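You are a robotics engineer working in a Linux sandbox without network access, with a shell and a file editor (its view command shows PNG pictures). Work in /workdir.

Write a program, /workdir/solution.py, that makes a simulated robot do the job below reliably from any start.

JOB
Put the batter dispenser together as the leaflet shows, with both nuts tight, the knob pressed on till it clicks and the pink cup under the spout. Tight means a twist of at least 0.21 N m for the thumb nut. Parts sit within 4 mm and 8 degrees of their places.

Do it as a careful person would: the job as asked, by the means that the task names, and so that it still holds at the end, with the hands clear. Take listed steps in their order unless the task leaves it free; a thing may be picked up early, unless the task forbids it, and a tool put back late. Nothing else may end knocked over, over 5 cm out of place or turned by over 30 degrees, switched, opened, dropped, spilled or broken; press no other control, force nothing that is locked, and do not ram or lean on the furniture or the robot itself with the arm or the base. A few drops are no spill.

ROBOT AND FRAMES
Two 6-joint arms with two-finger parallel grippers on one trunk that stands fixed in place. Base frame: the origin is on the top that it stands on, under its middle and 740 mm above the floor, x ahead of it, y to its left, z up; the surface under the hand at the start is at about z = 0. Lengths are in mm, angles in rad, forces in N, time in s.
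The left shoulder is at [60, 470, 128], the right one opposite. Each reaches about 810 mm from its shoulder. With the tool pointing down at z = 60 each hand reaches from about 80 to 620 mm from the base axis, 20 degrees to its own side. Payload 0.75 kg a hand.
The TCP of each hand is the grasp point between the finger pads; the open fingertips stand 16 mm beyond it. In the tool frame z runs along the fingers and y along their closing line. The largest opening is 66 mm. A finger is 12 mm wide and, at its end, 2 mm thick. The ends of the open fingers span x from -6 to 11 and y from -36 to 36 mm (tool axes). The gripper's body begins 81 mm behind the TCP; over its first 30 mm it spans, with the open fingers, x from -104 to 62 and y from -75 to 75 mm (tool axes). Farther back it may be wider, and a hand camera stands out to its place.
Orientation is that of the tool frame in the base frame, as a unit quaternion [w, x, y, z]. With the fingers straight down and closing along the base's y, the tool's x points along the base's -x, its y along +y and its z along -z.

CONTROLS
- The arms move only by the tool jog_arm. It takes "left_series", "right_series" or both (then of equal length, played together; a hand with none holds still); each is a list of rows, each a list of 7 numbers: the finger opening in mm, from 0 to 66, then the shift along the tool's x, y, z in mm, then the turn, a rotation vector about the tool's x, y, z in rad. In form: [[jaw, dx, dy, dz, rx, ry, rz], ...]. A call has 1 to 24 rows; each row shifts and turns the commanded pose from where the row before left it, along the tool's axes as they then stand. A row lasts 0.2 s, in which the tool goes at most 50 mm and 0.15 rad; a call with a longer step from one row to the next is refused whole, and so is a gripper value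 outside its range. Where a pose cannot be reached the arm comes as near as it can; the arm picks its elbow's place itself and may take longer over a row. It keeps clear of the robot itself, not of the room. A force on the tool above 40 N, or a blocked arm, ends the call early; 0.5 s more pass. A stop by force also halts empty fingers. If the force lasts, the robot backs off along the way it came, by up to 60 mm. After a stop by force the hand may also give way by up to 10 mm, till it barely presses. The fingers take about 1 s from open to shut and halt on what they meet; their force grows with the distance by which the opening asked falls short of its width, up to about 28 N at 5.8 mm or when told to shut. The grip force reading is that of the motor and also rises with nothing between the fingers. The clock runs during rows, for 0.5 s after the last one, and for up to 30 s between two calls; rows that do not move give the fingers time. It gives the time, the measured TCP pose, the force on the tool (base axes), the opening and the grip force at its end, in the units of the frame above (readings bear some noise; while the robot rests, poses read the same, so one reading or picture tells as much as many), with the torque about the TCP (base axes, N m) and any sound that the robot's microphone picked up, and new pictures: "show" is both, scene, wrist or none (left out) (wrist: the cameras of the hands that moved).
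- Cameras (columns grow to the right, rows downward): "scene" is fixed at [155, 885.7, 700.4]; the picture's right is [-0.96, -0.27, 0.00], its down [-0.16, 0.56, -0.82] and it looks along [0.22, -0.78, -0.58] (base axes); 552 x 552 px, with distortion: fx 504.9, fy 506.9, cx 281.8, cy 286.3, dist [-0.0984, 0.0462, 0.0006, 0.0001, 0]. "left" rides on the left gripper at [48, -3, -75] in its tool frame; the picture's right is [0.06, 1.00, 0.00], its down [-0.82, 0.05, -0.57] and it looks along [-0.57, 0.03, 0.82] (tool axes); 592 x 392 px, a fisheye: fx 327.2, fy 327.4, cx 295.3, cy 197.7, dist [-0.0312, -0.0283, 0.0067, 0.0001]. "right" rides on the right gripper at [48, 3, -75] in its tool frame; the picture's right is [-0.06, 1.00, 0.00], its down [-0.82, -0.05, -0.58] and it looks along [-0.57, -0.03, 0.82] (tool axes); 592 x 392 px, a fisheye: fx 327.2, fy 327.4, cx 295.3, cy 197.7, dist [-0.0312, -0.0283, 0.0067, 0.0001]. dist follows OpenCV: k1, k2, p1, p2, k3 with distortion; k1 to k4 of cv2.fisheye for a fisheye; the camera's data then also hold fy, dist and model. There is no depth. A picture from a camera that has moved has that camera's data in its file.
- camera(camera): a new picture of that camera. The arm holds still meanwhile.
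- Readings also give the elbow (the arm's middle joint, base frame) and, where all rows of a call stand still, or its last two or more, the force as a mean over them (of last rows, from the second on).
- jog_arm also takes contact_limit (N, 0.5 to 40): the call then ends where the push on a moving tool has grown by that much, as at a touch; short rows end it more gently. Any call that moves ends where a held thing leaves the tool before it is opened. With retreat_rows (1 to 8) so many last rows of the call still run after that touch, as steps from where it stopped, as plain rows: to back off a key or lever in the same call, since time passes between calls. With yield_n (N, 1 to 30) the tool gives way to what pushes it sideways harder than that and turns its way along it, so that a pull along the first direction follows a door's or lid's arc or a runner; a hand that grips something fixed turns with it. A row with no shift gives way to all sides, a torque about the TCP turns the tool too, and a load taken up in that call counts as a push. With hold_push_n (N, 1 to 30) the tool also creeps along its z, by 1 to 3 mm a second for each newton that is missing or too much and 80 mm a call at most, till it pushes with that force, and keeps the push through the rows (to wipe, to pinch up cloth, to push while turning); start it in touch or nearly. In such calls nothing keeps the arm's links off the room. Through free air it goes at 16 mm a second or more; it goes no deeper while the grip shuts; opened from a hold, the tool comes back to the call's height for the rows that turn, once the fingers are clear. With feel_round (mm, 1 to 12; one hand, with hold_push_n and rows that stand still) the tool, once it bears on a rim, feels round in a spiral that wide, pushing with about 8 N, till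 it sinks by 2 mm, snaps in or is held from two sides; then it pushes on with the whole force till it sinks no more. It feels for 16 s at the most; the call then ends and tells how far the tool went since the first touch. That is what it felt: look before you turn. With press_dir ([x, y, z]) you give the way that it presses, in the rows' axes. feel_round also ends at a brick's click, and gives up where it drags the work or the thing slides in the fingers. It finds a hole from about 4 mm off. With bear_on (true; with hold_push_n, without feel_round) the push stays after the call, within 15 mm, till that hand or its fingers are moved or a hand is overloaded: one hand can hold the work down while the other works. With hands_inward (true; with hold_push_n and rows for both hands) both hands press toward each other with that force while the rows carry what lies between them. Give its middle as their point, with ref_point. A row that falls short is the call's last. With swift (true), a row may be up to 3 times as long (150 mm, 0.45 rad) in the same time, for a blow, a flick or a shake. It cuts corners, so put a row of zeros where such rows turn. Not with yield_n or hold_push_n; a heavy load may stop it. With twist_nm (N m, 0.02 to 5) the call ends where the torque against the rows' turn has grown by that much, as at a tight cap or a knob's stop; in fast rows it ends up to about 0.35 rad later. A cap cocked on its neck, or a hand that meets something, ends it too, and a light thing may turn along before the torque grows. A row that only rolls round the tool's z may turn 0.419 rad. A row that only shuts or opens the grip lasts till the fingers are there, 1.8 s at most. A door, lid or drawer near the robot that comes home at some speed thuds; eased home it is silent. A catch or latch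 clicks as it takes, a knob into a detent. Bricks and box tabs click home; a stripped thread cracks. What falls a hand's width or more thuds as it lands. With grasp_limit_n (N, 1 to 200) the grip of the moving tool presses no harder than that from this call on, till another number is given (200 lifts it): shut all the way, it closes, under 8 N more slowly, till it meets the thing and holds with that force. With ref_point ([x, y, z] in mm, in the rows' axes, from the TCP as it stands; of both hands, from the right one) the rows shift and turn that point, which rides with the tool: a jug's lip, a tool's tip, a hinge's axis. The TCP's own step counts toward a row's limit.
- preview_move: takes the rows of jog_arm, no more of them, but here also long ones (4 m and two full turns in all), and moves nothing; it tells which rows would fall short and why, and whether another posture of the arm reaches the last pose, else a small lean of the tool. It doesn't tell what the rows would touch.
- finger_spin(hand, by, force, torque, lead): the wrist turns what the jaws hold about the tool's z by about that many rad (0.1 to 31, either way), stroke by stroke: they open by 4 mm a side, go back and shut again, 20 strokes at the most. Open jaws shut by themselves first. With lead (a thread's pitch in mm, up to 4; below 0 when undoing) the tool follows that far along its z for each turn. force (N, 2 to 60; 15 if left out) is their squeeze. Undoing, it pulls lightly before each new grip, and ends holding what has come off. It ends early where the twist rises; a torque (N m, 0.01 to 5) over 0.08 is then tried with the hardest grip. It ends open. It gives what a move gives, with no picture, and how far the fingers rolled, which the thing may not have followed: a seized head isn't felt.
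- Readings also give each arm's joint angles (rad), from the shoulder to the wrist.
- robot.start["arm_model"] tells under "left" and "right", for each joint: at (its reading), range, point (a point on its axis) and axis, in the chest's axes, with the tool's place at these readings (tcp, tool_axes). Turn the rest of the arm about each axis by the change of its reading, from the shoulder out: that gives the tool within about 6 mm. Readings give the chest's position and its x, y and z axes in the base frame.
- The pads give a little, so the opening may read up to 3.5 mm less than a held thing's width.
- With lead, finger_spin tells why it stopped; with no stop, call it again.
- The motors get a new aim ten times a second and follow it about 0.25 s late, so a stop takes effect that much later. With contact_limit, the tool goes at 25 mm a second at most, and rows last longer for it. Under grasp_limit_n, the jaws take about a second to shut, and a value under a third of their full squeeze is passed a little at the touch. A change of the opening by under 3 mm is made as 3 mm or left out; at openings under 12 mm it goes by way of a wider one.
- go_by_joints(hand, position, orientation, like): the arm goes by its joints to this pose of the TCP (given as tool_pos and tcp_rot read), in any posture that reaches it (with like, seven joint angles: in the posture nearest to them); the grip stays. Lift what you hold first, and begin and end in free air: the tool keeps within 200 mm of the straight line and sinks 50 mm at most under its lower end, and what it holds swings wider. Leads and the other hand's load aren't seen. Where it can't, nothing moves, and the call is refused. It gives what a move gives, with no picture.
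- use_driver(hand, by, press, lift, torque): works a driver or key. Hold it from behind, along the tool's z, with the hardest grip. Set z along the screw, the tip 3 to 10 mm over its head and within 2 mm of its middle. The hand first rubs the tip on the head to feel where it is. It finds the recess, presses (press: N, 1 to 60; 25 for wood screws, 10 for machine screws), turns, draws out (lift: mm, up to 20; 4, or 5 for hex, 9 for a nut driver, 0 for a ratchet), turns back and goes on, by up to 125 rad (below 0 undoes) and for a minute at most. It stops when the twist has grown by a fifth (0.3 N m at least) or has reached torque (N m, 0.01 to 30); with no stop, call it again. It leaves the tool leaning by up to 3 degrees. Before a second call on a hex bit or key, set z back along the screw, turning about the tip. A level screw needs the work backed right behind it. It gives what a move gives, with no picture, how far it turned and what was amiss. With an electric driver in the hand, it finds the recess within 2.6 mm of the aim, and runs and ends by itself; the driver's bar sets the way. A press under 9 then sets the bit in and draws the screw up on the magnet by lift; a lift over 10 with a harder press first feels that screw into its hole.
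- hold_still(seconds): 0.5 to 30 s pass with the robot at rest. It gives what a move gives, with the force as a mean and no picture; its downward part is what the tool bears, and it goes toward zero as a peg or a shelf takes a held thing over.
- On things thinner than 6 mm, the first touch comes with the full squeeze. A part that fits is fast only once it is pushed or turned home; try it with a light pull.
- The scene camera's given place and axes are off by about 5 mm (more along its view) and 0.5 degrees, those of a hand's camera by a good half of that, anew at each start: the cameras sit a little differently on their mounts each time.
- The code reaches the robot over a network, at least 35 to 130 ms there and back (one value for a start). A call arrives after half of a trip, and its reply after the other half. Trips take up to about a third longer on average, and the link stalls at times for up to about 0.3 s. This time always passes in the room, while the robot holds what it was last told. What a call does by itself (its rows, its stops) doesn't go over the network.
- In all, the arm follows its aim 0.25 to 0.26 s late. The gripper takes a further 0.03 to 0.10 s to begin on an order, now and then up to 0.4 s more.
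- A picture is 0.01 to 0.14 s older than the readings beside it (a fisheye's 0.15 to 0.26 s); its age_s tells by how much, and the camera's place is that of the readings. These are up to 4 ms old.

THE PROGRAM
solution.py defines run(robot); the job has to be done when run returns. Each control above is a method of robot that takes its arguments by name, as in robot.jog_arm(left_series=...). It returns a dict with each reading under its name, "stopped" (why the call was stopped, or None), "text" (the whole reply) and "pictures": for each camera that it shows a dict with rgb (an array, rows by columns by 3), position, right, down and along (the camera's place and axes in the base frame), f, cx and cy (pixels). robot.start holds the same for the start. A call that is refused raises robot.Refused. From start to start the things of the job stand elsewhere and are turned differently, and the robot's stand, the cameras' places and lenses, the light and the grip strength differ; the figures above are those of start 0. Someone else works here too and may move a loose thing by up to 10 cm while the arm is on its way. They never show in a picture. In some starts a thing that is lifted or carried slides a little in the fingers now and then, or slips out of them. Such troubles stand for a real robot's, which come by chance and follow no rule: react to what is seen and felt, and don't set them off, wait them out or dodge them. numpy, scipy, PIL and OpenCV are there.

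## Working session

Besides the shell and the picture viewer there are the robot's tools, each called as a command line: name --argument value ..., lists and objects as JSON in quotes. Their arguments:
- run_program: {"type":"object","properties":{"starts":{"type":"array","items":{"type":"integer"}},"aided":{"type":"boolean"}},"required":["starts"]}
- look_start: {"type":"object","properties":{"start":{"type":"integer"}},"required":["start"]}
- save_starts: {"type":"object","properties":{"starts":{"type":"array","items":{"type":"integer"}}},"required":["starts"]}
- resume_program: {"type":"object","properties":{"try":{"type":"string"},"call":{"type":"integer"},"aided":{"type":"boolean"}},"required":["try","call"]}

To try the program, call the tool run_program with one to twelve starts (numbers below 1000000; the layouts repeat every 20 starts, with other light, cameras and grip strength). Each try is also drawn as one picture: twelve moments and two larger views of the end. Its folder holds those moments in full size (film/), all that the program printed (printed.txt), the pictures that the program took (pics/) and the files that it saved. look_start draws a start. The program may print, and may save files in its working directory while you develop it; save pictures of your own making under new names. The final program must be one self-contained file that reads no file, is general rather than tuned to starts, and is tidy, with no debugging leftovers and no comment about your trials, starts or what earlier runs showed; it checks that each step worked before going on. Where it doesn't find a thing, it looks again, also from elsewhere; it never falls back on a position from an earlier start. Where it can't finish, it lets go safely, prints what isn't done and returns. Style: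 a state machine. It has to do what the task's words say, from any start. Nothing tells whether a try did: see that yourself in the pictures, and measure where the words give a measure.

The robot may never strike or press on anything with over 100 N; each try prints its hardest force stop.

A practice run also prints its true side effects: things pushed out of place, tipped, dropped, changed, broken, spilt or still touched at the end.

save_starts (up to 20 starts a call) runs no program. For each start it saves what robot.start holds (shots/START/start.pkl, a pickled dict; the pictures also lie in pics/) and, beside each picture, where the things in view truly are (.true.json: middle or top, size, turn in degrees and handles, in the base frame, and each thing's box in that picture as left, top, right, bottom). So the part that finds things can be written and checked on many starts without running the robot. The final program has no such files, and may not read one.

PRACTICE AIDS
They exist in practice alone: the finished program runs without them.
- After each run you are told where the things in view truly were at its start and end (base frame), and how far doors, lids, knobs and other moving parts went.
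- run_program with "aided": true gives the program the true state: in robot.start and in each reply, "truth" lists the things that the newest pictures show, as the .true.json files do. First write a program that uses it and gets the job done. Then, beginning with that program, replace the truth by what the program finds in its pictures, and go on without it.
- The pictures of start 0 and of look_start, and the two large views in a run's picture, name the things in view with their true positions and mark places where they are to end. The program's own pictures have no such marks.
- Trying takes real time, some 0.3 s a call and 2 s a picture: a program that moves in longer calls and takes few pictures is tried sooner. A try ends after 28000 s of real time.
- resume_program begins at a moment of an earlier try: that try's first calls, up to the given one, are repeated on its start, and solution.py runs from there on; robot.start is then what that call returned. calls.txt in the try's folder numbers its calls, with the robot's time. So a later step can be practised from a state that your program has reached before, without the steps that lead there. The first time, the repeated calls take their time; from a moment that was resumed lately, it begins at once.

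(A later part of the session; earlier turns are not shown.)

View /workdir/runs/040_start195/film.png

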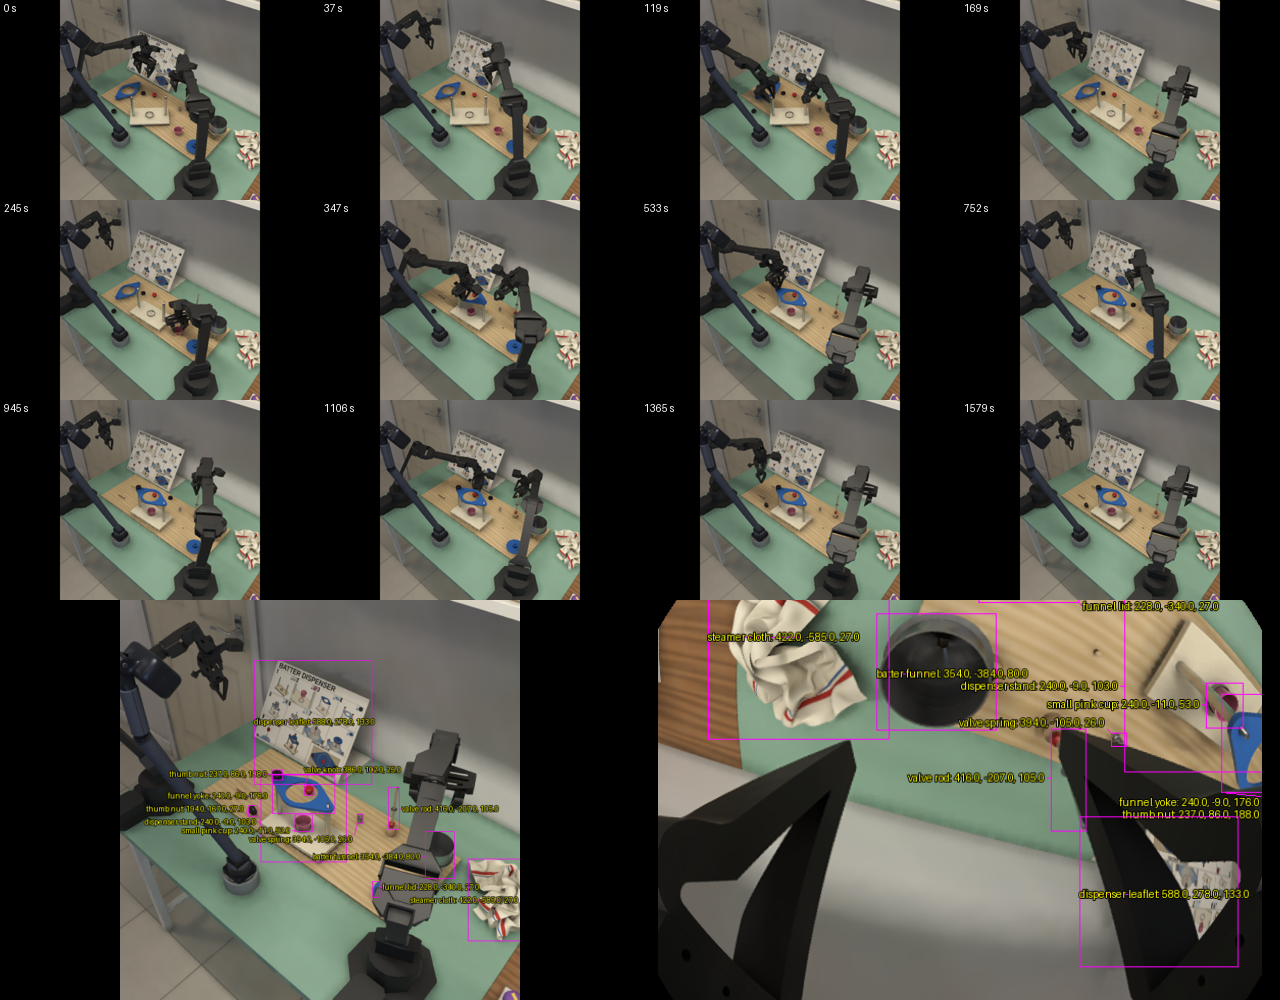

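```bash
cd /workdir/runs/040_start195; awk '$4=="camera"{printf "%s:%d ",$1,$2}' calls.txt | tr ' ' '\n' | awk -F: '$2>600' | tr '\n' ' '; echo; ls pics | grep -c png; ls pics | grep png | sort -n | tail -175 | tr '\n' ' '
```

```text
333:611 340:634 342:637 344:639 346:643 348:646 350:649 353:656 355:659 357:661 359:665 361:668 363:671 366:684 368:686 370:714 373:717 379:726 382:731 383:731 385:734 397:758 399:760 401:764 403:767 405:770 408:777 410:779 412:783 414:786 416:789 419:800 421:803 424:811 426:814 428:817 430:821 432:824 434:826 437:833 439:836 441:839 443:843 445:846 447:848 450:862 453:869 456:898 459:901 464:913 466:916 468:919 470:923 472:926 474:928 477:935 479:938 481:940 483:944 485:947 487:950 490:961 493:968 497:998 500:1001 509:1014 512:1021 513:1021 515:1024 526:1050 528:1053 530:1056 532:1059 534:1063 536:1065 539:1073 541:1076 543:1078 545:1082 547:1085 549:1088 552:1100 555:1107 559:1139 562:1142 570:1154 573:1165 585:1187 588:1196 591:1213 593:1216 595:1218 597:1222 599:1225 601:1228 604:1234 606:1237 608:1239 610:1243 612:1246 614:1249 618:1262 621:1270 624:1286 626:1289 628:1291 630:1295 632:1298 634:1301 637:1308 639:1311 641:1313 643:1317 645:1320 647:1323 651:1337 654:1345 657:1361 659:1364 661:1367 663:1370 665:1374 667:1376 670:1383 672:1386 674:1389 676:1393 678:1396 680:1399 684:1413 687:1421 690:1438 692:1441 694:1444 696:1447 698:1451 700:1453 703:1459 705:1462 707:1465 709:1468 711:1472 713:1474 717:1487 720:1496 723:1513 725:1515 727:1519 729:1522 731:1525 734:1532 736:1534 738:1538 740:1541 742:1544 746:1557 749:1564 
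246
268_left.png 276_left.png 278_left.png 285_left.png 287_left.png 295_left.png 297_left.png 308_left.png 310_left.png 318_left.png 320_left.png 333_left.png 335_left.png 353_left.png 355_left.png 358_left.png 361_left.png 365_left.png 375_left.png 383_left.png 385_left.png 387_left.png 389_left.png 391_left.png 393_left.png 396_right.png 398_right.png 401_right.png 403_right.png 405_right.png 407_right.png 410_left.png 412_left.png 415_left.png 418_left.png 424_left.png 427_left.png 428_right.png 430_left.png 443_left.png 445_left.png 447_left.png 449_left.png 451_left.png 454_right.png 456_right.png 458_right.png 460_right.png 462_right.png 466_left.png 468_left.png 471_left.png 473_left.png 475_left.png 477_left.png 479_left.png 481_left.png 484_right.png 487_right.png 489_right.png 491_right.png 493_right.png 495_right.png 498_left.png 501_right.png 505_left.png 508_left.png 513_left.png 515_left.png 517_left.png 519_left.png 521_left.png 523_left.png 526_right.png 528_right.png 530_right.png 533_right.png 535_right.png 537_right.png 540_left.png 543_right.png 548_left.png 551_left.png 560_left.png 563_left.png 564_right.png 566_left.png 578_left.png 580_left.png 582_left.png 584_left.png 586_left.png 588_left.png 591_right.png 593_right.png 595_right.png 597_right.png 599_right.png 601_right.png 604_left.png 608_right.png 612_left.png 615_left.png 623_left.png 627_left.png 639_left.png 642_left.png 645_left.png 647_left.png 649_left.png 651_left.png 653_left.png 656_left.png 659_right.png 661_right.png 663_right.png 665_right.png 667_right.png 669_right.png 673_left.png 676_left.png 679_left.png 681_left.png 683_left.png 686_left.png 688_left.png 690_left.png 693_right.png 695_right.png 697_right.png 699_right.png 701_right.png 703_right.png 707_left.png 710_left.png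 713_left.png 716_left.png 718_left.png 720_left.png 722_left.png 724_left.png 727_right.png 729_right.png 731_right.png 733_right.png 735_right.png 737_right.png 741_left.png 744_left.png 748_left.png 750_left.png 752_left.png 754_left.png 756_left.png 758_left.png 761_right.png 763_right.png 765_right.png 767_right.png 769_right.png 771_right.png 775_left.png 778_left.png 781_left.png 784_left.png 786_left.png 788_left.png 790_left.png 793_right.png 795_right.png 797_right.png 799_right.png 801_right.png 805_left.png 808_left.png 
```

```bash
cd /workdir; cat > dev/sheet.py <<'E'
import sys,glob,cv2,numpy as np
d=glob.glob('/workdir/runs/%s*'%sys.argv[1])[0];ims=[];w=int(sys.argv[3]) if len(sys.argv)>3 else 4
for n in sys.argv[2].split(','):
    f=[f for f in glob.glob(d+'/pics/*.png') if int(f.split('/')[-1].split('_')[0])==int(n)][0]
    im=(255*(cv2.imread(f)/255.)**0.7).astype(np.uint8)[::-1,::-1];im=cv2.resize(im,(1600//w,1600//w*392//592));cv2.putText(im,f.split('/')[-1][:-4],(4,16),0,0.55,(0,255,255),1);ims.append(im)
while len(ims)%w: ims.append(0*ims[0])
cv2.imwrite('/workdir/view/a.jpg',np.vstack([np.hstack(ims[i:i+w]) for i in range(0,len(ims),w)]),[1,85])
E
python3 dev/sheet.py 040_start195 410,412,415,418,424,427,428,430,466,468,498,501,505,508,540,543,548,551,560,563,564,566,604,608,612,615,623,627,639,642,673,676 4
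```

```text
(no output)
```

View /workdir/view/a.jpg

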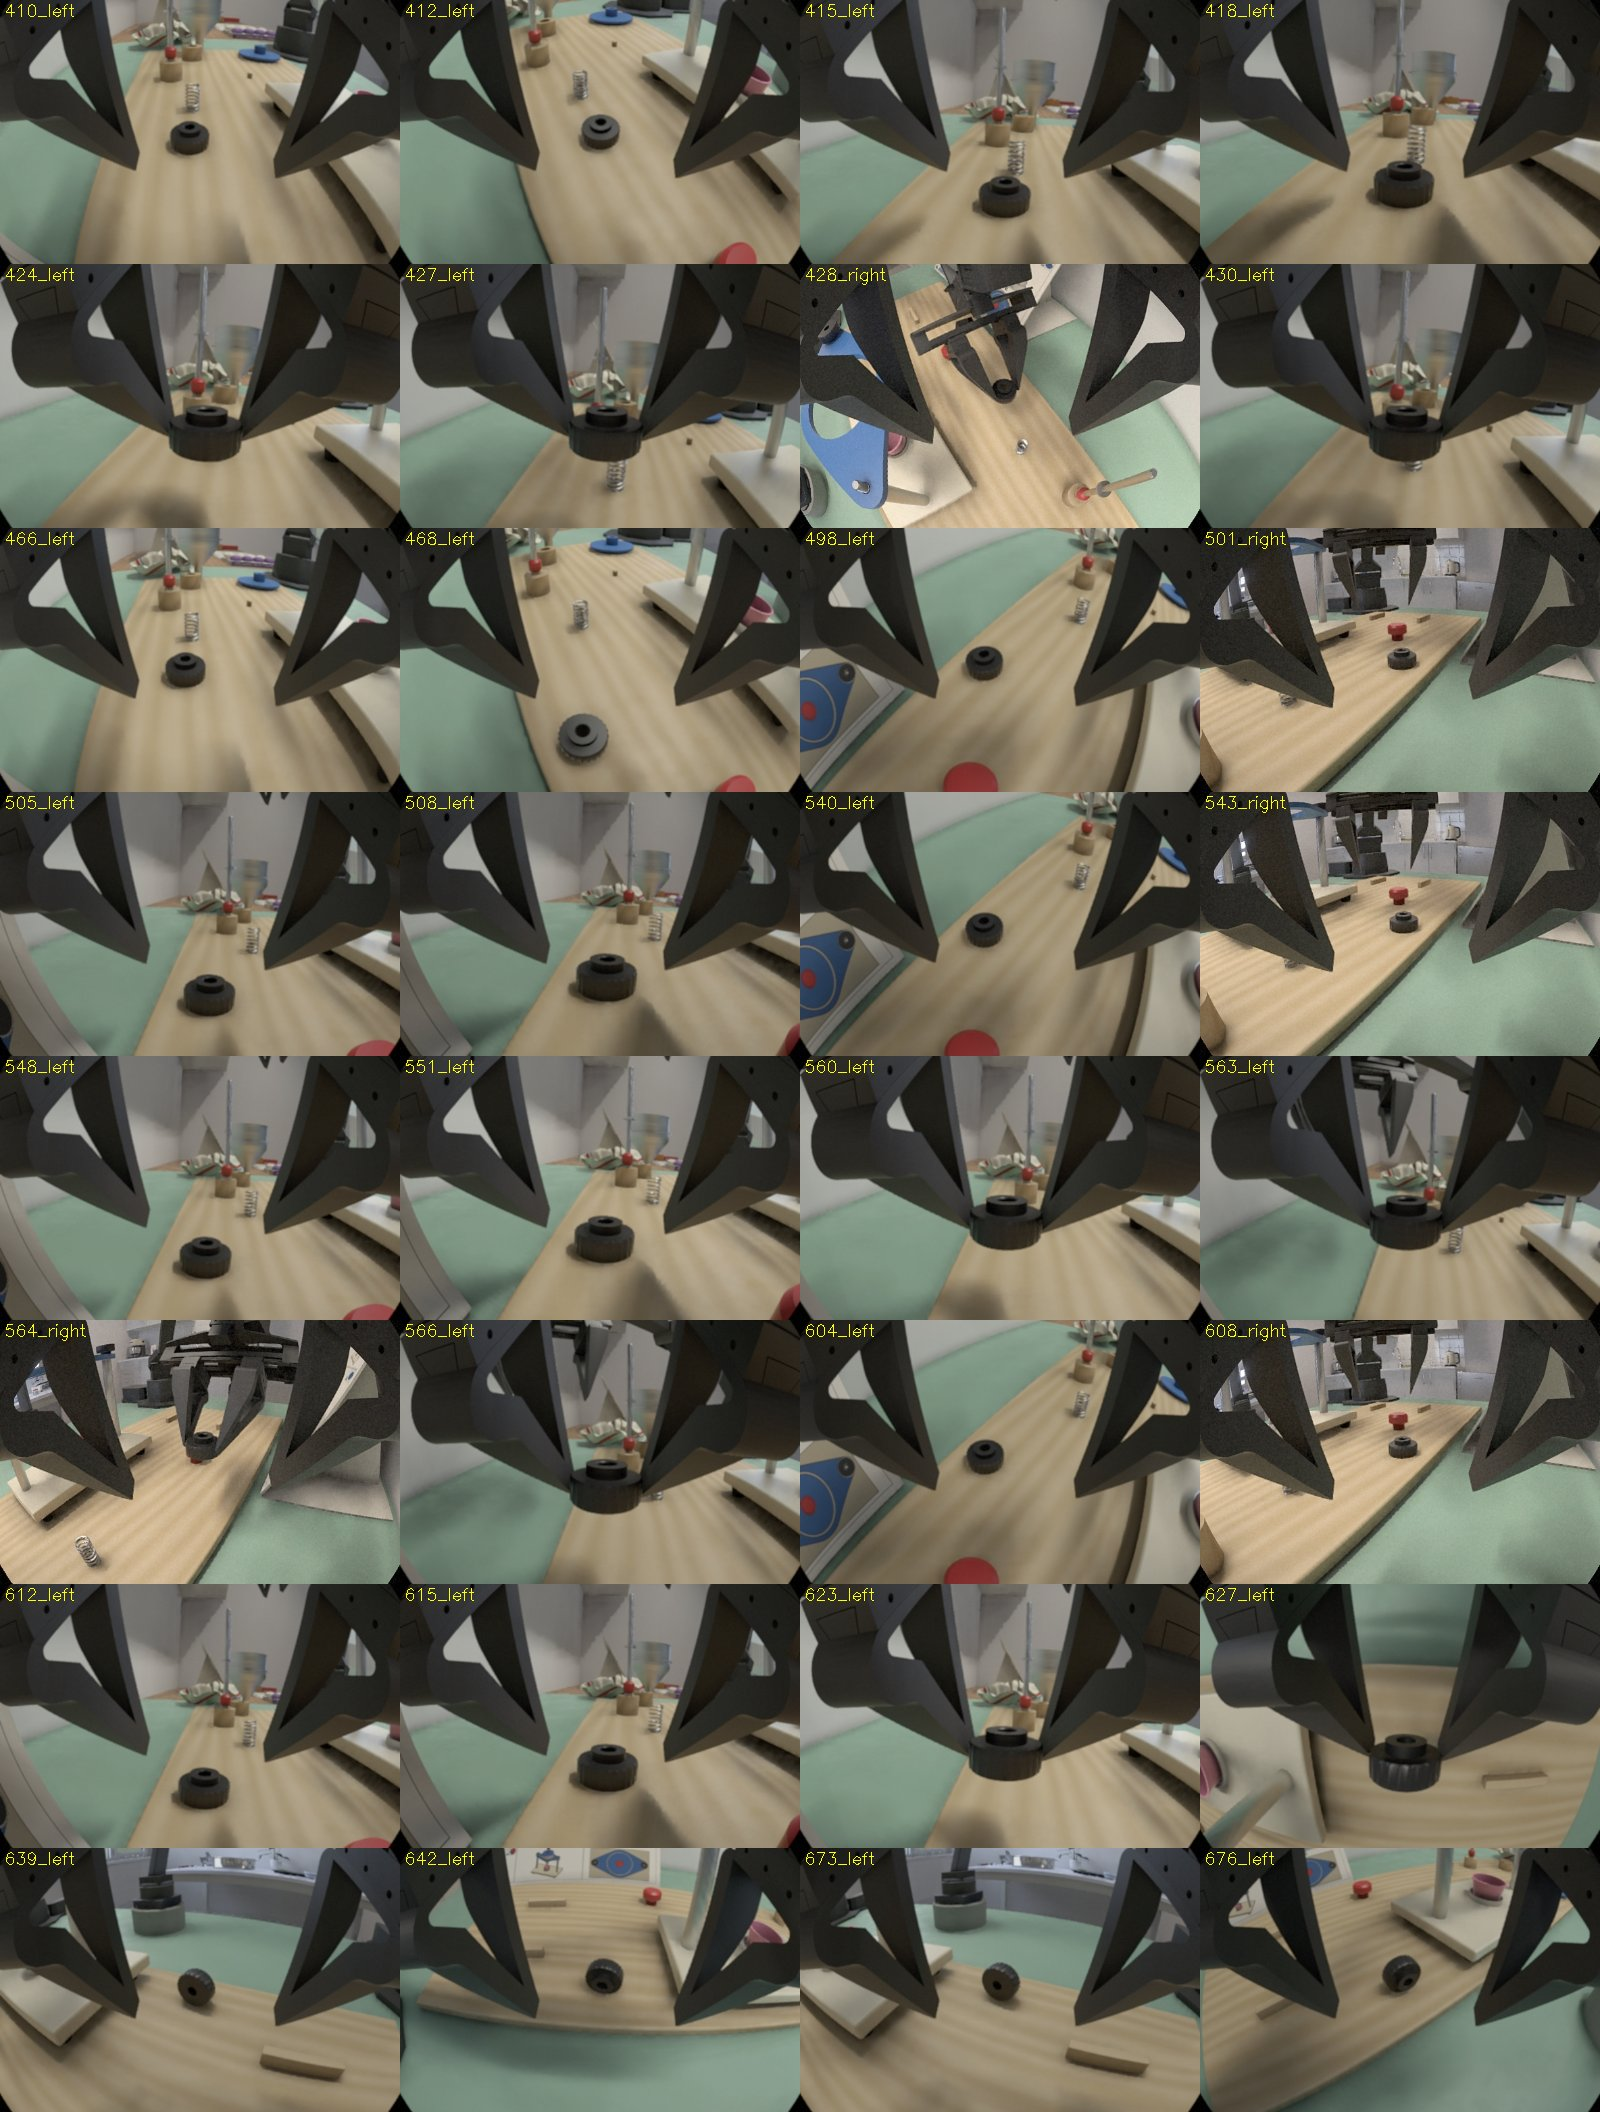

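```bash
cd /workdir; grep -E "STATE|follow|in hand|plan|TROUBLE|grip" runs/039_start170/log.txt | head -60; cat src/60_world.py src/50_view.py
```

```text
 381  320 STATE next_step the second nut tight
 387  331 STATE assess the second nut tight
 387  331 STATE choose_grasp the second nut tight
 387  335 plan right 5.67 pitch 145 [393.7 -52.3  27.2]
 387  335 STATE pick the second nut tight
 391  345    follow nut 5 0.51 201 [51.]
 391  345    follow nut 24 0.48 200 [48.]
 397  349    follow nut 5 0.49 233 [49.]
 397  349    follow nut 24 0.49 233 [49.]
 405  354    grip opening 30.3
 407  356    follow nut 5 0.41 181 [41.]
 407  356    follow nut 24 0.52 172 [52.]
 407  356    in hand [4.7 0.5 2.5] [-21.2 -28.4  72.7] deg
 407  356 STATE put_by the second nut tight
 410  364    follow nut 5 0.5 177 [50. 40.]
 410  364    follow nut 24 0.5 176 [50. 42.]
 418  373 STATE next_step the second nut tight
 423  382 STATE assess the second nut tight
 423  382 STATE choose_grasp the second nut tight
 423  383 plan left 1.20 pitch 45 [398.  -45.   11.9]
 423  383 STATE pick the second nut tight
 427  388    follow nut 5 0.6 187 [60.]
 427  388    follow nut 24 0.65 189 [65.]
 430  390    follow nut 5 0.62 208 [62.]
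 430  390    follow nut 24 0.62 208 [62.]
 439  396    grip opening 30.1
 441  398    follow nut 5 0.65 162 [65.]
 441  398    follow nut 24 0.65 162 [65.]
 441  398    in hand [10.2 -0.  18.6] [-165.5    0.2   68.6] deg
 441  398 STATE put_by the second nut tight
 444  405    follow nut 5 0.61 161 [61. 49.]
 444  406    follow nut 24 0.76 164 [76. 47.]
 451  415 STATE next_step the second nut tight
 455  420 STATE assess the second nut tight
 455  420 STATE choose_grasp the second nut tight
 455  420 plan right 0.20 pitch 0 None
 455  420 STATE pick the second nut tight
 458  424    follow nut 5 0.0 144 [0.]
 458  424    follow nut 24 0.0 144 [0.]
 458  424 TROUBLE the nut is not where it was 
 458  424 STATE recover the second nut tight
 460  426 STATE survey the second nut tight
 483  453    follow stand 5 0.86 2190 [ 88.  96.  82.  99.  88.  77.  85.  83.  64.  79.  72.  44.  83.   0.  64.  60.  75.  59.   0.  51.  92.  91.  98.   0.  96.  97.  92. 100.   0.  81.  83.  77.  71.   0.  94.  73.  79.   0.   0.
 483  455 STATE next_step the second nut tight
 487  462 STATE assess the second nut tight
 487  462 STATE choose_grasp the second nut tight
 487  462 plan right 0.34 pitch 0 None
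 487  462 STATE pick the second nut tight
 491  469    follow nut 5 0.65 137 [65.]
 491  469    follow nut 24 0.68 137 [68.]
 497  473    follow nut 5 0.49 167 [49.]
 497  473    follow nut 24 0.53 167 [53.]
 508  479    grip opening 30.3
 510  481    follow nut 5 0.53 126 [53.]
 510  481    follow nut 24 0.6 126 [60.]
 510  481    in hand [-1.3  0.5 18.3] [  68.6 -165.     2.8] deg
 510  481 STATE approach the second nut tight
 514  489    follow nut 5 0.6 167 [55. 76. 88. 95. 94. 95.]
 514  489    follow nut 24 0.64 168 [60. 76. 89. 95. 94. 95.]
 514  489    in hand [-0.9  0.4 17.7] [  68.2 -164.2   -1.9] deg
# ------------------------------------------------------------------------ the world

SEEN, CLEARLY_SEEN = 0.47, 0.72


def spread(across, up, tilt, spin=0.0):
    return np.array([across, across, up, tilt, tilt, spin]) + 1e-4


class Part:
    """A rigid thing. Its frame is given in the world, or in the tool of the arm that holds it."""

    def __init__(self, name):
        self.name, self.solids, self.grip = name, SOLIDS[name](), GRIPS.get(name, [None])[0]
        self.skin = np.vstack([solid.skin(5 if self.grip else 12) for solid in self.solids])
        self.middle = (self.skin.min(0) + self.skin.max(0)) / 2
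        self.reach = norm(self.skin - self.middle).max()
        self.frame, self.holder, self.held_solids = None, None, self.solids

    def shape(self):
        return self.solids if self.holder is None else self.held_solids

    def glints(self):
        """A loose spring is known by its texture rather than by its outline."""
        return self.name == "spring" and self.holder is None

    def absorb(self, step):
        self.frame = nudged(self.frame @ pose(self.middle), step) @ pose(-self.middle)

    def pose_at(self, joints):
        return self.frame if self.holder is None else self.holder.tool(joints[self.holder]) @ self.frame

    def centre(self):
        return place(self.frame, self.middle)

    def spins(self):
        """The turns about its axis that leave the part as it is."""
        count = 2 if self.name in ("stand", "yoke") else 24
        return [pose(0 * Z, turn(Z * 2 * np.pi * i / count)) for i in range(count)]

    def hides(self, at, points, eye):
        points, eye = local(at, points), local(at, eye)
        way = unit(points - eye)
        near = norm(np.cross(way, self.middle - eye)) < self.reach
        hidden = np.zeros(len(points), bool)
        if near.any():
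            hidden[near] = np.any([solid.hides(points[near], eye) for solid in self.shape()], 0)
        return hidden

    def outline(self, at, eye, spacing):
        """Points, spacing rad apart, and tangents of the outline that the part does not hide itself."""
        step = spacing * max(norm(local(at, eye) - self.middle), 60)
        points, tangents = joined([solid.outline(local(at, eye), step) for solid in self.shape()])
        points, tangents = place(at, points), tangents @ at[:3, :3].T
        shown = ~self.hides(at, points, eye)
        return points[shown], tangents[shown]


class World:
    """Kalman filter over the arms' corrections and the parts' poses."""

    def __init__(self):
        self.slots, self.covariance, self.parts = {}, np.zeros((0, 0)), []

    def enter(self, item, spread):
        """Gives an item of the state a fresh uncertainty, a vector of spreads or a covariance."""
        size = len(self.covariance)
        if item not in self.slots:
            self.slots[item] = np.arange(size, size + len(spread))
            self.covariance = np.pad(self.covariance, (0, len(spread)))
        self.covariance[self.slots[item]] = self.covariance[:, self.slots[item]] = 0
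        self.loosen(item, spread)

    def loosen(self, item, spread):
        spread = np.asarray(spread, float)
        self.covariance[np.ix_(self.slots[item], self.slots[item])] += np.diag(spread ** 2) if spread.ndim == 1 else spread

    def loosen_together(self, parts, spread):
        """Allows for a common motion of some parts, about the first one's origin and along the world's axes."""
        motion = twists(pose(parts[0].frame[:3, 3])) * spread
        steps = np.vstack([twists(inverse(part.frame @ pose(part.middle))) @ motion for part in parts])
        slots = np.concatenate([self.slots[part] for part in parts])
        self.covariance[np.ix_(slots, slots)] += steps @ steps.T

    def put(self, part, frame, spread, holder=None):
        """Sets a part's frame; spread is along and about the axes of that frame's parent."""
        part.frame, part.holder = frame, holder
        axes = np.kron(np.eye(2), frame[:3, :3].T)
        self.enter(part, axes @ np.diag(np.square(spread)) @ axes.T)
        if part not in self.parts:
            self.parts.append(part)

    def attach(self, part, base, offset, spread):
        """Sets a part at an offset from its base, sharing that one's uncertainty."""
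        self.put(part, base.frame @ offset, spread)
        link = twists(inverse(part.frame @ pose(part.middle)) @ base.frame @ pose(base.middle))
        own, shared = self.slots[part], link @ self.covariance[self.slots[base]]
        self.covariance[own] += shared
        self.covariance[:, own] += shared.T
        self.loosen(part, shared[:, self.slots[base]] @ link.T)

    def lose(self, part):
        part.frame = part.holder = None
        if part in self.parts:
            self.parts.remove(part)

    def snapshot(self):
        return self.covariance.copy(), list(self.parts), {item: dict(vars(item)) for item in self.slots}

    def restore(self, snapshot, views=()):
        covariance, self.parts, fields = snapshot[0], list(snapshot[1]), snapshot[2]
        self.covariance[:len(covariance), :len(covariance)] = covariance
        for item, values in fields.items():
            vars(item).update(values)
        for view in views:
            view.locate()

    def visible(self, view, part, at=None, spacing=3.0):
        """Points, pixels and normals of the part's outline, as far as nothing hides it."""
        points, tangents = part.outline(part.pose_at(view.joints) if at is None else at, view.eye, spacing / view.focal[0])
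        pixels, normals = view.normals(points, tangents)
        shown = sample(view.free, pixels) > 0.99
        shown[shown] = self.in_sight(view.owner, view.eye, points[shown], part, view.joints, view.openings)
        return points[shown], pixels[shown], normals[shown]

    def in_sight(self, owner, eye, points, but, joints, openings):
        shown = np.ones(len(points), bool)
        for other in self.parts:
            if other is not but and shown.any():
                shown[shown] = ~other.hides(other.pose_at(joints), points[shown] + 3 * Z * (other.name == "board"), eye)
        for arm in joints:
            if arm is not owner and shown.any():
                shown[shown] = ~arm_hides(arm.links(joints[arm]), openings[arm], points[shown], eye)
        return shown

    def motions(self, view, part):
        """Motion of the part against the camera, for each number of the state."""
        out = np.zeros((6, len(self.covariance)))
        out[:, self.slots[part]] = twists(part.pose_at(view.joints) @ pose(part.middle))
        if part.holder is not None:
            out[:, self.slots[part.holder]] = part.holder.sensitivity(view.joints[part.holder], False)
        out[:, self.slots[view.owner]] -= view.owner.sensitivity(view.joints[view.owner], True)
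        return out

    def support(self, views, part, at=None):
        """The share of the part's visible outline that lies on edges, and its number of points."""
        found = []
        for view in views:
            _, pixels, normals = self.visible(view, part, at)
            if len(pixels):
                miss, strength = view.edges(pixels, normals, 1.0)
                found.extend((abs(miss) < 0.9) & (strength > 3))
        return np.mean(found) if found else 0.0, len(found)

    def fit(self, views, parts, reaches=(2.5, 1.5, 1, 1), searches=()):
        """Updates the state from the parts' outlines: first searched for so many pixels, then led to the edges within reach."""
        items = [item for item in self.slots if not isinstance(item, Part) or item.frame is not None]
        size = len(self.covariance)
        prior = np.linalg.inv(self.covariance)
        shake_prior = np.diag(np.repeat([0.15, 0.0005], 3) ** -2.0)
        total, shakes = np.zeros(size), [np.zeros(6) for _ in views]
        for view in views:
            view.shake = np.eye(4)
            view.locate()
        for reach, search in [(search / 2, search) for search in searches] + [(reach, 0) for reach in reaches]:
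            terms = [self.edge_terms(view, parts, reach, search) for view in views]
            step, shake_steps = np.zeros(size), [np.zeros(6) for _ in views]
            for _ in range(3):
                information, pull, backs = prior.copy(), -prior @ total, []
                for rows, shake, shake_step in zip(terms, shakes, shake_steps):
                    both, push = np.zeros((size + 6, size + 6)), np.zeros(size + 6)
                    for slopes, motion, miss, weight in rows:
                        rest = miss - slopes @ (motion @ np.r_[step, shake_step])
                        weight = weight / (1 + (rest / (0.6 * reach)) ** 2) ** (1 if search else 2)
                        both += motion.T @ (slopes.T @ (slopes * weight[:, None])) @ motion
                        push += motion.T @ (slopes.T @ (weight * miss))
                    ease = np.linalg.inv(both[size:, size:] + shake_prior)
                    link, own = both[:size, size:], push[size:] - shake_prior @ shake
                    information += both[:size, :size] - link @ ease @ link.T
                    pull += push[:size] - link @ ease @ own
                    backs.append((ease, link, own))
                step = np.linalg.solve(information, pull)
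                shake_steps = [ease @ (own - link.T @ step) for ease, link, own in backs]
            total += step
            for item in items:
                item.absorb(step[self.slots[item]])
            for view, shake, shake_step in zip(views, shakes, shake_steps):
                shake += shake_step
                view.shake = nudged(view.shake, shake_step)
                view.locate()
        covariance = np.linalg.inv(information)
        self.covariance = (covariance + covariance.T) / 2

    def edge_terms(self, view, parts, reach, search):
        rows = []
        for part in parts:
            points, pixels, normals = self.visible(view, part)
            if len(points) < 8:
                continue
            if search:
                miss, weight = view.match(pixels, normals, search, part.glints())
            else:
                miss, strength = view.edges(pixels, normals, reach)
                weight = strength / (strength + 8) / reach ** 2 / (1 + len(points) / 120)
            motion = np.c_[self.motions(view, part), -twists(view.pose)]
            rows.append((view.slopes(points, normals), motion, miss, weight))
        return rows


# ------------------------------------------------------------------------- pictures

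COARSE = 5
GREEN, WOOD = np.array([-0.22, -0.13]), np.array([0.13, -0.27])


def sample(image, pixels):
    flat = np.asarray(pixels, np.float32).reshape(-1, 2)
    padded = np.vstack([flat, np.zeros((256 - len(flat) % 256, 2), np.float32)]).reshape(-1, 256, 2)
    out = cv2.remap(image, padded, None, cv2.INTER_LINEAR, borderMode=cv2.BORDER_REPLICATE)
    return out.reshape(padded.size // 2, -1)[:len(flat)].reshape(pixels.shape[:-1] + image.shape[2:])


def structure(image, blur):
    """The direction of the edges at each pixel, at twice its angle, and their energy."""
    gx, gy = [np.atleast_3d(cv2.Sobel(image, cv2.CV_32F, i, 1 - i, scale=1 / 8)) for i in (1, 0)]
    return cv2.GaussianBlur(np.dstack([(gx * gx - gy * gy).sum(2), 2 * (gx * gy).sum(2), (gx * gx + gy * gy).sum(2)]), (0, 0), blur)


def colour_cast(hues):
    """How far the commonest hues (logarithms of red and blue over green) lie from those of the table and the board."""
    counts = np.histogram2d(hues[:, 1], hues[:, 0], 201, [(-1.005, 1.005)] * 2)[0]
    counts = np.sqrt(cv2.GaussianBlur(counts.astype(np.float32), (0, 0), 2.5))
    casts = np.array(list(itertools.product(np.arange(-0.16, 0.24, 0.01), np.arange(-0.2, 0.2, 0.01))))
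    merits = sum(sample(counts, 100 * (hue + casts + 1)) for hue in (GREEN, WOOD))
    return casts[np.argmax(merits * (1 - 4 * norm(casts) ** 2))]


def camera_pose(picture):
    u, _, v = np.linalg.svd(np.c_[picture["right"], picture["down"], picture["along"]])
    return pose(picture["position"], u @ v)


class View:
    """One picture of a hand's camera, with the postures and openings of the arms, and a small shake of its own."""

    def __init__(self, picture, owner, joints, openings):
        self.owner, self.joints, self.openings = owner, joints, openings
        self.rgb, self.distortion, self.shake = np.asarray(picture["rgb"]), np.array(picture["dist"], float), np.eye(4)
        self.focal, self.centre = np.array([picture["f"], picture["fy"]]), np.array([picture["cx"], picture["cy"]])
        self.image = cv2.GaussianBlur(16 * np.sqrt(self.rgb.astype(np.float32) + 8), (0, 0), 0.7)
        self.free = np.zeros(self.rgb.shape[:2], np.float32)
        self.free[3:-3, 3:-3] = 1
        self.locate()
        self.mask_fingers()

    def locate(self):
        self.pose = self.owner.tool(self.joints[self.owner]) @ self.owner.mount @ self.shake
        self.eye = self.pose[:3, 3]

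    def mask_fingers(self):
        rows, columns = np.indices(self.free.shape)
        hidden = (np.hypot(columns - self.centre[0], rows - self.centre[1]) > 0.95 * self.focal[0]).astype(np.uint8)
        for hull in finger_hulls(round(self.openings[self.owner])):
            points = local(self.owner.mount, hull.skin(4))
            points = points[points[:, 2] > 0.3 * norm(points)]
            if len(points) > 2:
                cv2.fillConvexPoly(hidden, cv2.convexHull(self.pixels(points).round().astype(np.int32)), 1)
        self.free *= 1 - cv2.dilate(hidden, np.ones((7, 7), np.uint8))

    def pixels(self, points):
        k, radius = self.distortion, norm(points[..., :2]) + 1e-9
        angle = np.minimum(np.arctan2(radius, points[..., 2]), 1.5)
        s = angle * angle
        gain = angle * (1 + s * (k[0] + s * (k[1] + s * (k[2] + s * k[3])))) / radius
        return points[..., :2] * gain[..., None] * self.focal + self.centre

    def project(self, points):
        return self.pixels(local(self.pose, points))

    def normals(self, points, tangents):
        pixels = self.project(points)
        along = unit(self.project(points + 0.1 * tangents) - pixels)
        return pixels, np.stack([along[..., 1], -along[..., 0]], -1)

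    def slopes(self, points, normals):
        """Pixels along the normals for each motion of the points about the origin."""
        moved = self.project(points[:, None] + 0.01 * np.eye(3)) - self.project(points)[:, None]
        gain = (moved * normals[:, None]).sum(2) / 0.01
        return np.c_[gain, np.cross(points, gain)]

    def tints(self):
        """A mask, 0 to 255, for each colour of the scene."""
        logs = np.log(cv2.GaussianBlur(self.rgb.astype(np.float32), (0, 0), 0.8) + 4)
        hues = logs[..., ::2] - logs[..., 1:2]
        level = logs.max(2) - np.percentile(logs.max(2)[self.free > 0], 70)
        warm, cool = (hues - colour_cast(hues[(level > -0.6) & (self.free > 0)])).transpose(2, 0, 1)
        lit, yellow = level > -0.85, warm - cool
        neutral = (abs(yellow) < 0.25) & (warm > -0.11) & (warm < 0.25)
        masks = dict(green=lit & (warm < -0.13) & (cool < 0.02), wood=lit & (yellow > 0.25) & (warm < 0.4) & (cool < -0.12),
                     pale=neutral & (level > -0.45), steel=neutral, black=~lit & (abs(warm) < 0.3) & (abs(yellow) < 0.3),
                     blue=(level > -1.2) & (yellow < -0.35), red=(warm > 0.45) & (cool < 0.12 * warm) & (cool > -0.3 * warm),
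                     pink=(warm > 0.3) & (cool > 0.1 * warm))
        tensor = structure(logs.mean(2, keepdims=True), 1.5)
        masks["glint"] = np.clip(np.sqrt((tensor[..., 2] - norm(tensor[..., :2])).clip(0) / 2) / 0.02 - 0.6, 0, 1)
        return {name: (255 * mask * self.free).astype(np.uint8) for name, mask in masks.items()}

    def shores(self):
        """A picture whose only edges lie between wood and table."""
        green, wood = [cv2.distanceTransform((cv2.blur(self.tints[name], (5, 5)) < 178).astype(np.uint8), cv2.DIST_L2, 3)
                       for name in ("green", "wood")]
        return np.clip(green - wood, -3, 3)[..., None] * 10

    def edges(self, pixels, normals, reach):
        """Distance along each normal to the likeliest edge, and that edge's strength."""
        image = self.image if reach < COARSE else self.shores
        span = int(np.ceil(2 * reach)) + 2
        steps = np.arange(-span, span + 0.1, 0.5)
        across = pixels[:, None] + steps[:, None] * normals[:, None]
        along = (normals[:, ::-1] * [-1, 1])[:, None]
        profile = sum(sample(image, across + k * along) for k in (-1, 0, 1)) / 3
        strength, steps = norm(profile[:, 2:] - profile[:, :-2]), steps[2:-2]
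        a, b, c = strength[:, :-2], strength[:, 1:-1], strength[:, 2:]
        merit = np.where((b > a) & (b >= c), b / (b + 10) * np.exp(-0.5 * (steps / reach) ** 2), 0)
        best = (np.arange(len(pixels)), merit.argmax(1))
        a, b, c = a[best], b[best], c[best]
        return steps[best[1]] + 0.25 * (a - c) / np.minimum(a - 2 * b + c, -1e-6), np.where(merit[best] > 0, b, 0)

    @functools.lru_cache(30)
    def grain(self, blur, glint):
        tensor = structure(cv2.GaussianBlur(self.tints["glint"].astype(np.float32), (0, 0), 2) / 6.4 if glint else self.image, 0.7)
        return cv2.GaussianBlur(tensor[..., :2] / (tensor[..., 2:] + 25) * self.free[..., None], (0, 0), blur)

    def agreement(self, pixels, normals, blur, glint=False):
        """How well the picture's edges near the pixels lie across the normals, -1 to 1."""
        grain = sample(self.grain(blur, glint), pixels)
        nx, ny = normals[..., 0], normals[..., 1]
        return grain[..., 0] * (nx * nx - ny * ny) + grain[..., 1] * 2 * nx * ny

    def match(self, pixels, normals, search, glint):
        """Slides an outline over the picture, whole if the search is wide, else side by side: distances and weights."""
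        steps = np.linspace(-search, search, 25 if search > 8 else 17)
        shifts = np.stack(np.meshgrid(steps, steps), -1).reshape(-1, 2)
        merits = self.agreement(pixels + shifts[:, None], normals, 1.5 if search > 8 else 0.5, glint)
        out = pixels - pixels.mean(0)
        sides = (np.arctan2(out[:, 1], out[:, 0]) * 3 / np.pi + 3).astype(int) * (search <= 8 and len(pixels) > 90)
        miss, weight = np.zeros((2, len(pixels)))
        for side in np.unique(sides):
            merit = merits[:, sides == side].mean(1) * (1 - 0.1 * (norm(shifts) / search) ** 2)
            miss[sides == side] = normals[sides == side] @ shifts[merit.argmax()]
            weight[sides == side] = 0.1 * max(merit.max() - 0.15, 0)
        return miss, weight
```

```bash
cd /workdir; cat src/78_finder.py; grep -n "SEEN" src/*.py | grep -v 78_
```

```text
# ----------------------------------------------------------------------------- finding

def table_grid(step):
    xs, ys = np.arange(60, 760, step), np.arange(-560, 560, step)
    return np.stack(np.meshgrid(xs, ys, [0.0], indexing="ij"), -1)[:, :, 0]


def colour_share(masks, colour, points):
    """In what share of the views, each within its mask, a point has the colour; near views count for more."""
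    hits, total = np.zeros(points.shape[:-1]), np.zeros(points.shape[:-1])
    for view, mask in masks.items():
        pixels = view.project(points)
        weight = sample(mask, pixels) * (250 / norm(points - view.eye).clip(250)) ** 2
        hits += weight * sample(view.tints[colour], pixels) / 255
        total += weight
    return hits / (total + 0.15)


def attitudes(part):
    """The rotations in which a part is looked for."""
    if part.name == "leaflet":
        return [turn(Z * yaw * DEG) @ turn(Y * LEAFLET_LEAN) for yaw in range(-30, 31, 5)]
    if part.name in ("stand", "yoke"):
        return [turn(Z * yaw * DEG) for yaw in range(0, 180, 5)]
    tilts = dict(funnel=(0, 66, 75, 180), rod=(0, 84, 96), spring=(0, 90), lid=(0, 17, 150, 180)).get(part.name, (0, 22, 48, 75, 100, 135, 180))
    return [turn(Z * heading) @ turn(Y * tilt * DEG) for tilt in tilts
            for heading in np.linspace(0, 2 * np.pi, 1 + int((14 + part.reach / 4) * np.sin(tilt * DEG)), endpoint=False)]


class Finder:
    """Finds parts by their colour, then by their outline, in several views at once."""

    def __init__(self, world, board):
        self.world, self.board, self.dice = world, board, np.random.default_rng(0)

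    def find_board(self, views):
        """Finds the board as wood on green, and calibrates the arms on it."""
        grid, masks, options = table_grid(8), {view: view.free for view in views}, []
        wood = (colour_share(masks, "wood", grid) - colour_share(masks, "green", grid)).astype(np.float32)
        offsets = np.stack(np.meshgrid(*[np.arange(-480, 481, 8)] * 2, [0], indexing="ij"), -1)[:, :, 0]
        for yaw in np.arange(-45, 46, 2) * DEG:
            beyond = (abs(offsets @ turn(Z * yaw))[..., :2] - BOARD_HALF).max(-1)
            merit = cv2.filter2D(wood, -1, -np.sign(beyond) * (abs(beyond) < 48), borderType=cv2.BORDER_CONSTANT)
            options.append((merit.max(), pose(grid.reshape(-1, 3)[merit.argmax()], turn(Z * yaw))))
        saved = self.world.snapshot()
        self.world.put(self.board, max(options, key=lambda option: option[0])[1], spread(15, 0.2, 0.0005, 0.04))
        self.world.fit(views, [self.board], (24, 16, 10, 6, 4, 3, 2, 1.5, 1))
        log("   board", describe(self.board.frame), self.world.support(views, self.board))
        if self.world.support(views, self.board)[0] < SEEN:
            self.world.lose(self.board)
            self.world.restore(saved, views)
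        return self.board.frame is not None

    def floor(self, points):
        """The height of what a thing at these points would lie on."""
        height = BOARD_TOP * (abs(local(self.board.frame, points)[..., :2]) < BOARD_HALF).all(-1)
        for part in self.world.parts:
            if part.name == "stand":
                on_plate = (abs(local(part.frame, points)[..., :2]) < PLATE_HALF).all(-1)
                height = np.where(on_plate, part.frame[2, 3] + PLATE_TOP, height)
        return height

    def sunk(self, part):
        """How deep a small part would lie in its floor."""
        skin = place(part.frame, part.skin)
        return (self.floor(skin).min() - skin[:, 2].min()) * (part.name in SMALL)

    def unexplained(self, view, colour):
        """The mask of a view without the known things that might have this colour."""
        mask, clouds = view.free.copy(), list(FIXTURES)
        for part in self.world.parts:
            if colour in ("steel", "glint", "black", "pale") or COLOURS.get(part.name) in (colour, "pink") or part.name == "leaflet":
                flat = part is self.board or (part.name == "stand" and colour != "steel")
                clouds += [place(part.pose_at(view.joints), solid.skin(8)) for solid in part.solids[flat:]]
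        for cloud in clouds:
            cloud = cloud[local(view.pose, cloud)[:, 2] > 0]
            if len(cloud) > 2:
                cv2.fillConvexPoly(mask, cv2.convexHull(view.project(cloud).round().astype(np.int32)), 0)
        return cv2.erode(mask, np.ones((7, 7), np.uint8))

    def spots(self, views, part, count):
        """Places on the table that have the part's colour and that nothing known explains."""
        step = np.clip(part.reach / 8, 3, 8)
        grid = table_grid(step)
        heights = dict(leaflet=(50,), stand=(22,), funnel=(45, 100), rod=(8, 39), spring=(7, 14)).get(part.name, (part.middle[2],))
        masks, merit = {view: self.unexplained(view, COLOURS[part.name]) for view in views}, 0
        x, y, _ = local(self.board.frame, grid).transpose(2, 0, 1)
        for height in heights:
            share = colour_share(masks, COLOURS[part.name], grid + Z * (self.floor(grid)[..., None] + height)) * (x < 330) * (abs(y) < 430)
            blur = min(part.reach, 100 if part.name != "rod" else 12) / 3 / step
            merit = np.maximum(merit, cv2.GaussianBlur(share, (0, 0), blur) - 0.5 * cv2.GaussianBlur(share, (0, 0), 3 * blur))
        peaks = (merit == cv2.dilate(merit, np.ones((7, 7), np.uint8))) & (merit > max(0.04, 0.3 * merit.max()))
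        return sorted(zip(merit[peaks], grid[peaks]), key=lambda peak: -peak[0])[:count]

    def merits(self, views, part, frame, motions, blur):
        """How well the part's outline matches, to about blur mm, after each of some small motions (4 x 4) of the frame."""
        edges, total = 0, 1e-6
        for view in views:
            points, tangents = part.outline(frame, view.eye, max(part.reach / 12, 3) / 300)
            if len(points) > 8:
                zoom = max(np.round(800 / norm(view.eye - points.mean(0))) / 2, 1)
                pixels = view.project(points @ motions[:, :3, :3].transpose(0, 2, 1) + motions[:, None, :3, 3])
                edges += view.agreement(pixels, view.normals(points, tangents)[1], blur * zoom, part.glints()).sum(1) * zoom ** 0.5
                total += 0.7 * sample(view.free, pixels).sum(1) + 0.3 * len(points)
        return edges / total + np.zeros(len(motions))

    def scatter(self, pivot, doubt, count):
        """Random small motions along and about the axes of a pivot; the first one is none."""
        steps = self.dice.normal(0, doubt, (count, 6)) * (np.arange(count) > 0)[:, None]
        motions = np.tile(np.eye(4), (count, 1, 1))
        motions[:, :3, :3], motions[:, :3, 3] = Rotation.from_rotvec(steps[:, 3:]).as_matrix(), steps[:, :3]
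        return pivot @ motions @ inverse(pivot)

    def polish(self, views, part, frame, doubt):
        """Climbs to the nearest pose that matches well: (merit, frame)."""
        for blur, share in ((3, 1.0), (2, 0.6), (1.5, 0.4), (1, 0.25), (1, 0.15)):
            motions = self.scatter(pose(place(frame, part.middle)), share * doubt, 120)
            merits = self.merits(views, part, frame, motions, blur)
            frame = motions[merits.argmax()] @ frame
        return merits.max(), frame

    def find_coils(self, view, part, tilt):
        """Finds the wire of a held spring, whose many edges would mislead a plain fit; returns its support."""
        tool, options, fits = part.holder.tool(view.joints[part.holder]), [], []
        for phase in np.arange(12) * np.pi / 6:
            part.held_solids, frame = coil_solids(phase), tool @ part.frame
            for share, count in ((1, 1500), (0.2, 300)):
                motions = self.scatter(tool @ pose(part.centre()), share * np.array([2.5, 0.2, 2.5, 0.005, tilt, 0.005]), count)
                merits = self.merits([view], part, frame, motions, 0.12)
                frame = motions[merits.argmax()] @ frame
            options.append((merits.max(), part.held_solids, inverse(tool) @ frame))
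        for _, solids, frame in sorted(options, key=lambda option: -option[0])[:6]:
            saved, part.held_solids = self.world.snapshot(), solids
            self.world.put(part, frame, spread(2, 2, 0.03, 0.03), part.holder)
            self.world.fit([view], [part], (2, 1.5, 1, 1))
            fits.append((self.world.support([view], part)[0], self.world.snapshot()))
            self.world.restore(saved, [view])
        log("   coils", np.array([fit[0] for fit in fits]) * 100)
        support, snapshot = max(fits, key=lambda fit: fit[0])
        self.world.restore(snapshot, [view])
        return support

    def poses_at(self, views, part, spot):
        """The likeliest poses of a part that lies near a spot, and no lower than that: (merit, frame) each."""
        centre = np.r_[spot[:2], max(self.floor(spot), spot[2]) + min(part.middle[2], 50)]
        views = [view for view in views if sample(view.free, view.project(centre[None]))[0] > 0] or views
        views = sorted(views, key=lambda view: norm(view.eye - centre))[:5]
        reach = dict(leaflet=160, funnel=40, rod=90, stand=75, yoke=40).get(part.name, 8)
        steps = np.linspace(-reach, reach, int(np.sqrt(reach) * 1.1) * 2 + 1)
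        motions = np.array([pose((x, y, 0)) for x in steps for y in steps])
        found = []
        for rotation in attitudes(part):
            frame = pose(spot - rotation @ part.middle, rotation)
            skin = place(frame, part.skin)
            frame[2, 3] += (self.floor(skin).clip(spot[2]) - skin[:, 2]).max()
            for rise in dict(yoke=(0, 12), stand=(0, -6)).get(part.name, (0,)):
                merits = self.merits(views, part, shifted(frame, rise * Z), motions, 3 if reach > 8 else 1.5)
                found.append((merits.max() + 0.03 * (abs(rotation[2, 2]) > 0.99), shifted(motions[merits.argmax()] @ frame, rise * Z)))
        doubt = spread(steps[1] - steps[0], 3, 0, 0) + np.r_[0, 0, 0, np.full(3, min(5 / part.reach, 0.2))]
        found = sorted(found, key=lambda option: -option[0])
        return [self.polish(views, part, frame, doubt) for _, frame in found[:4]] + [option for option in found[:8] if abs(option[1][2, 2]) > 0.99][:1]

    def choose(self, views, part, guesses, searches=()):
        """Enters the part at the best of some (bonus, frame) guesses; returns its support, 0 if none fits."""
        fits, tilt = [], min(4 / part.reach, 0.15)
        for bonus, frame in guesses:
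            saved = self.world.snapshot()
            self.world.put(part, frame, spread(3, 3, tilt, tilt))
            self.world.fit(views, [part], (2.5, 2, 1.5, 1, 1), searches)
            support, count = self.world.support(views, part)
            log("     ", part.name, "bonus %.2f support %.2f" % (bonus, support), count, place(part.frame, part.middle), "tilt %.0f" % (lean(part.frame) / DEG))
            if support > SEEN and count > 20:
                support -= 0.04 * np.clip(self.sunk(part) - 2, 0, 8)
                fits.append((support + bonus, support, self.world.snapshot()))
            self.world.restore(saved, views)
            self.world.lose(part)
        if not fits:
            return 0.0
        _, support, snapshot = max(fits, key=lambda fit: fit[0])
        self.world.restore(snapshot, views)
        return support

    def find(self, views, part):
        """Enters the part where the views of the whole table show it; tells whether they do."""
        self.world.lose(part)
        found = []
        for tint, spot in self.spots(views, part, 3):
            if tint ** 2 * 0.3 > max([score for score, _ in found], default=0):
                found += [(merit * tint ** 2 / 2, frame) for merit, frame in self.poses_at(views, part, spot)]
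        return self.choose(views, part, [guess for guess in sorted(found, key=lambda guess: -guess[0])[:5] if guess[0] > 0.015]) > 0

    def refind(self, views, part):
        """Enters the part anew from close views of the place where it was; tells whether they show it."""
        before, saved = part.frame, self.world.snapshot()
        if self.choose(views, part, [(0, before)], (10, 4)) < CLEARLY_SEEN:
            self.world.restore(saved, views)
            guesses = self.poses_at(views, part, part.centre() * [1, 1, 0])
            self.choose(views, part, [(0, frame) for _, frame in guesses] + [(0, before)], (4,))
        return part.frame is not None
src/60_world.py:3:SEEN, CLEARLY_SEEN = 0.47, 0.72
src/86_skills.py:115:            if doubt is not None and max([support for support, _ in fits], default=0) < CLEARLY_SEEN:
src/86_skills.py:122:                if support > SEEN - 0.1 * parts[0].glints() and count > 12:
src/90_job.py:102:            if part not in self.built() and (part.frame is None or self.world.support(views, part)[0] < SEEN):
src/90_job.py:250:        if max(self.world.support([view], mate)[0] for mate in self.mates() for view in views) < SEEN:
```

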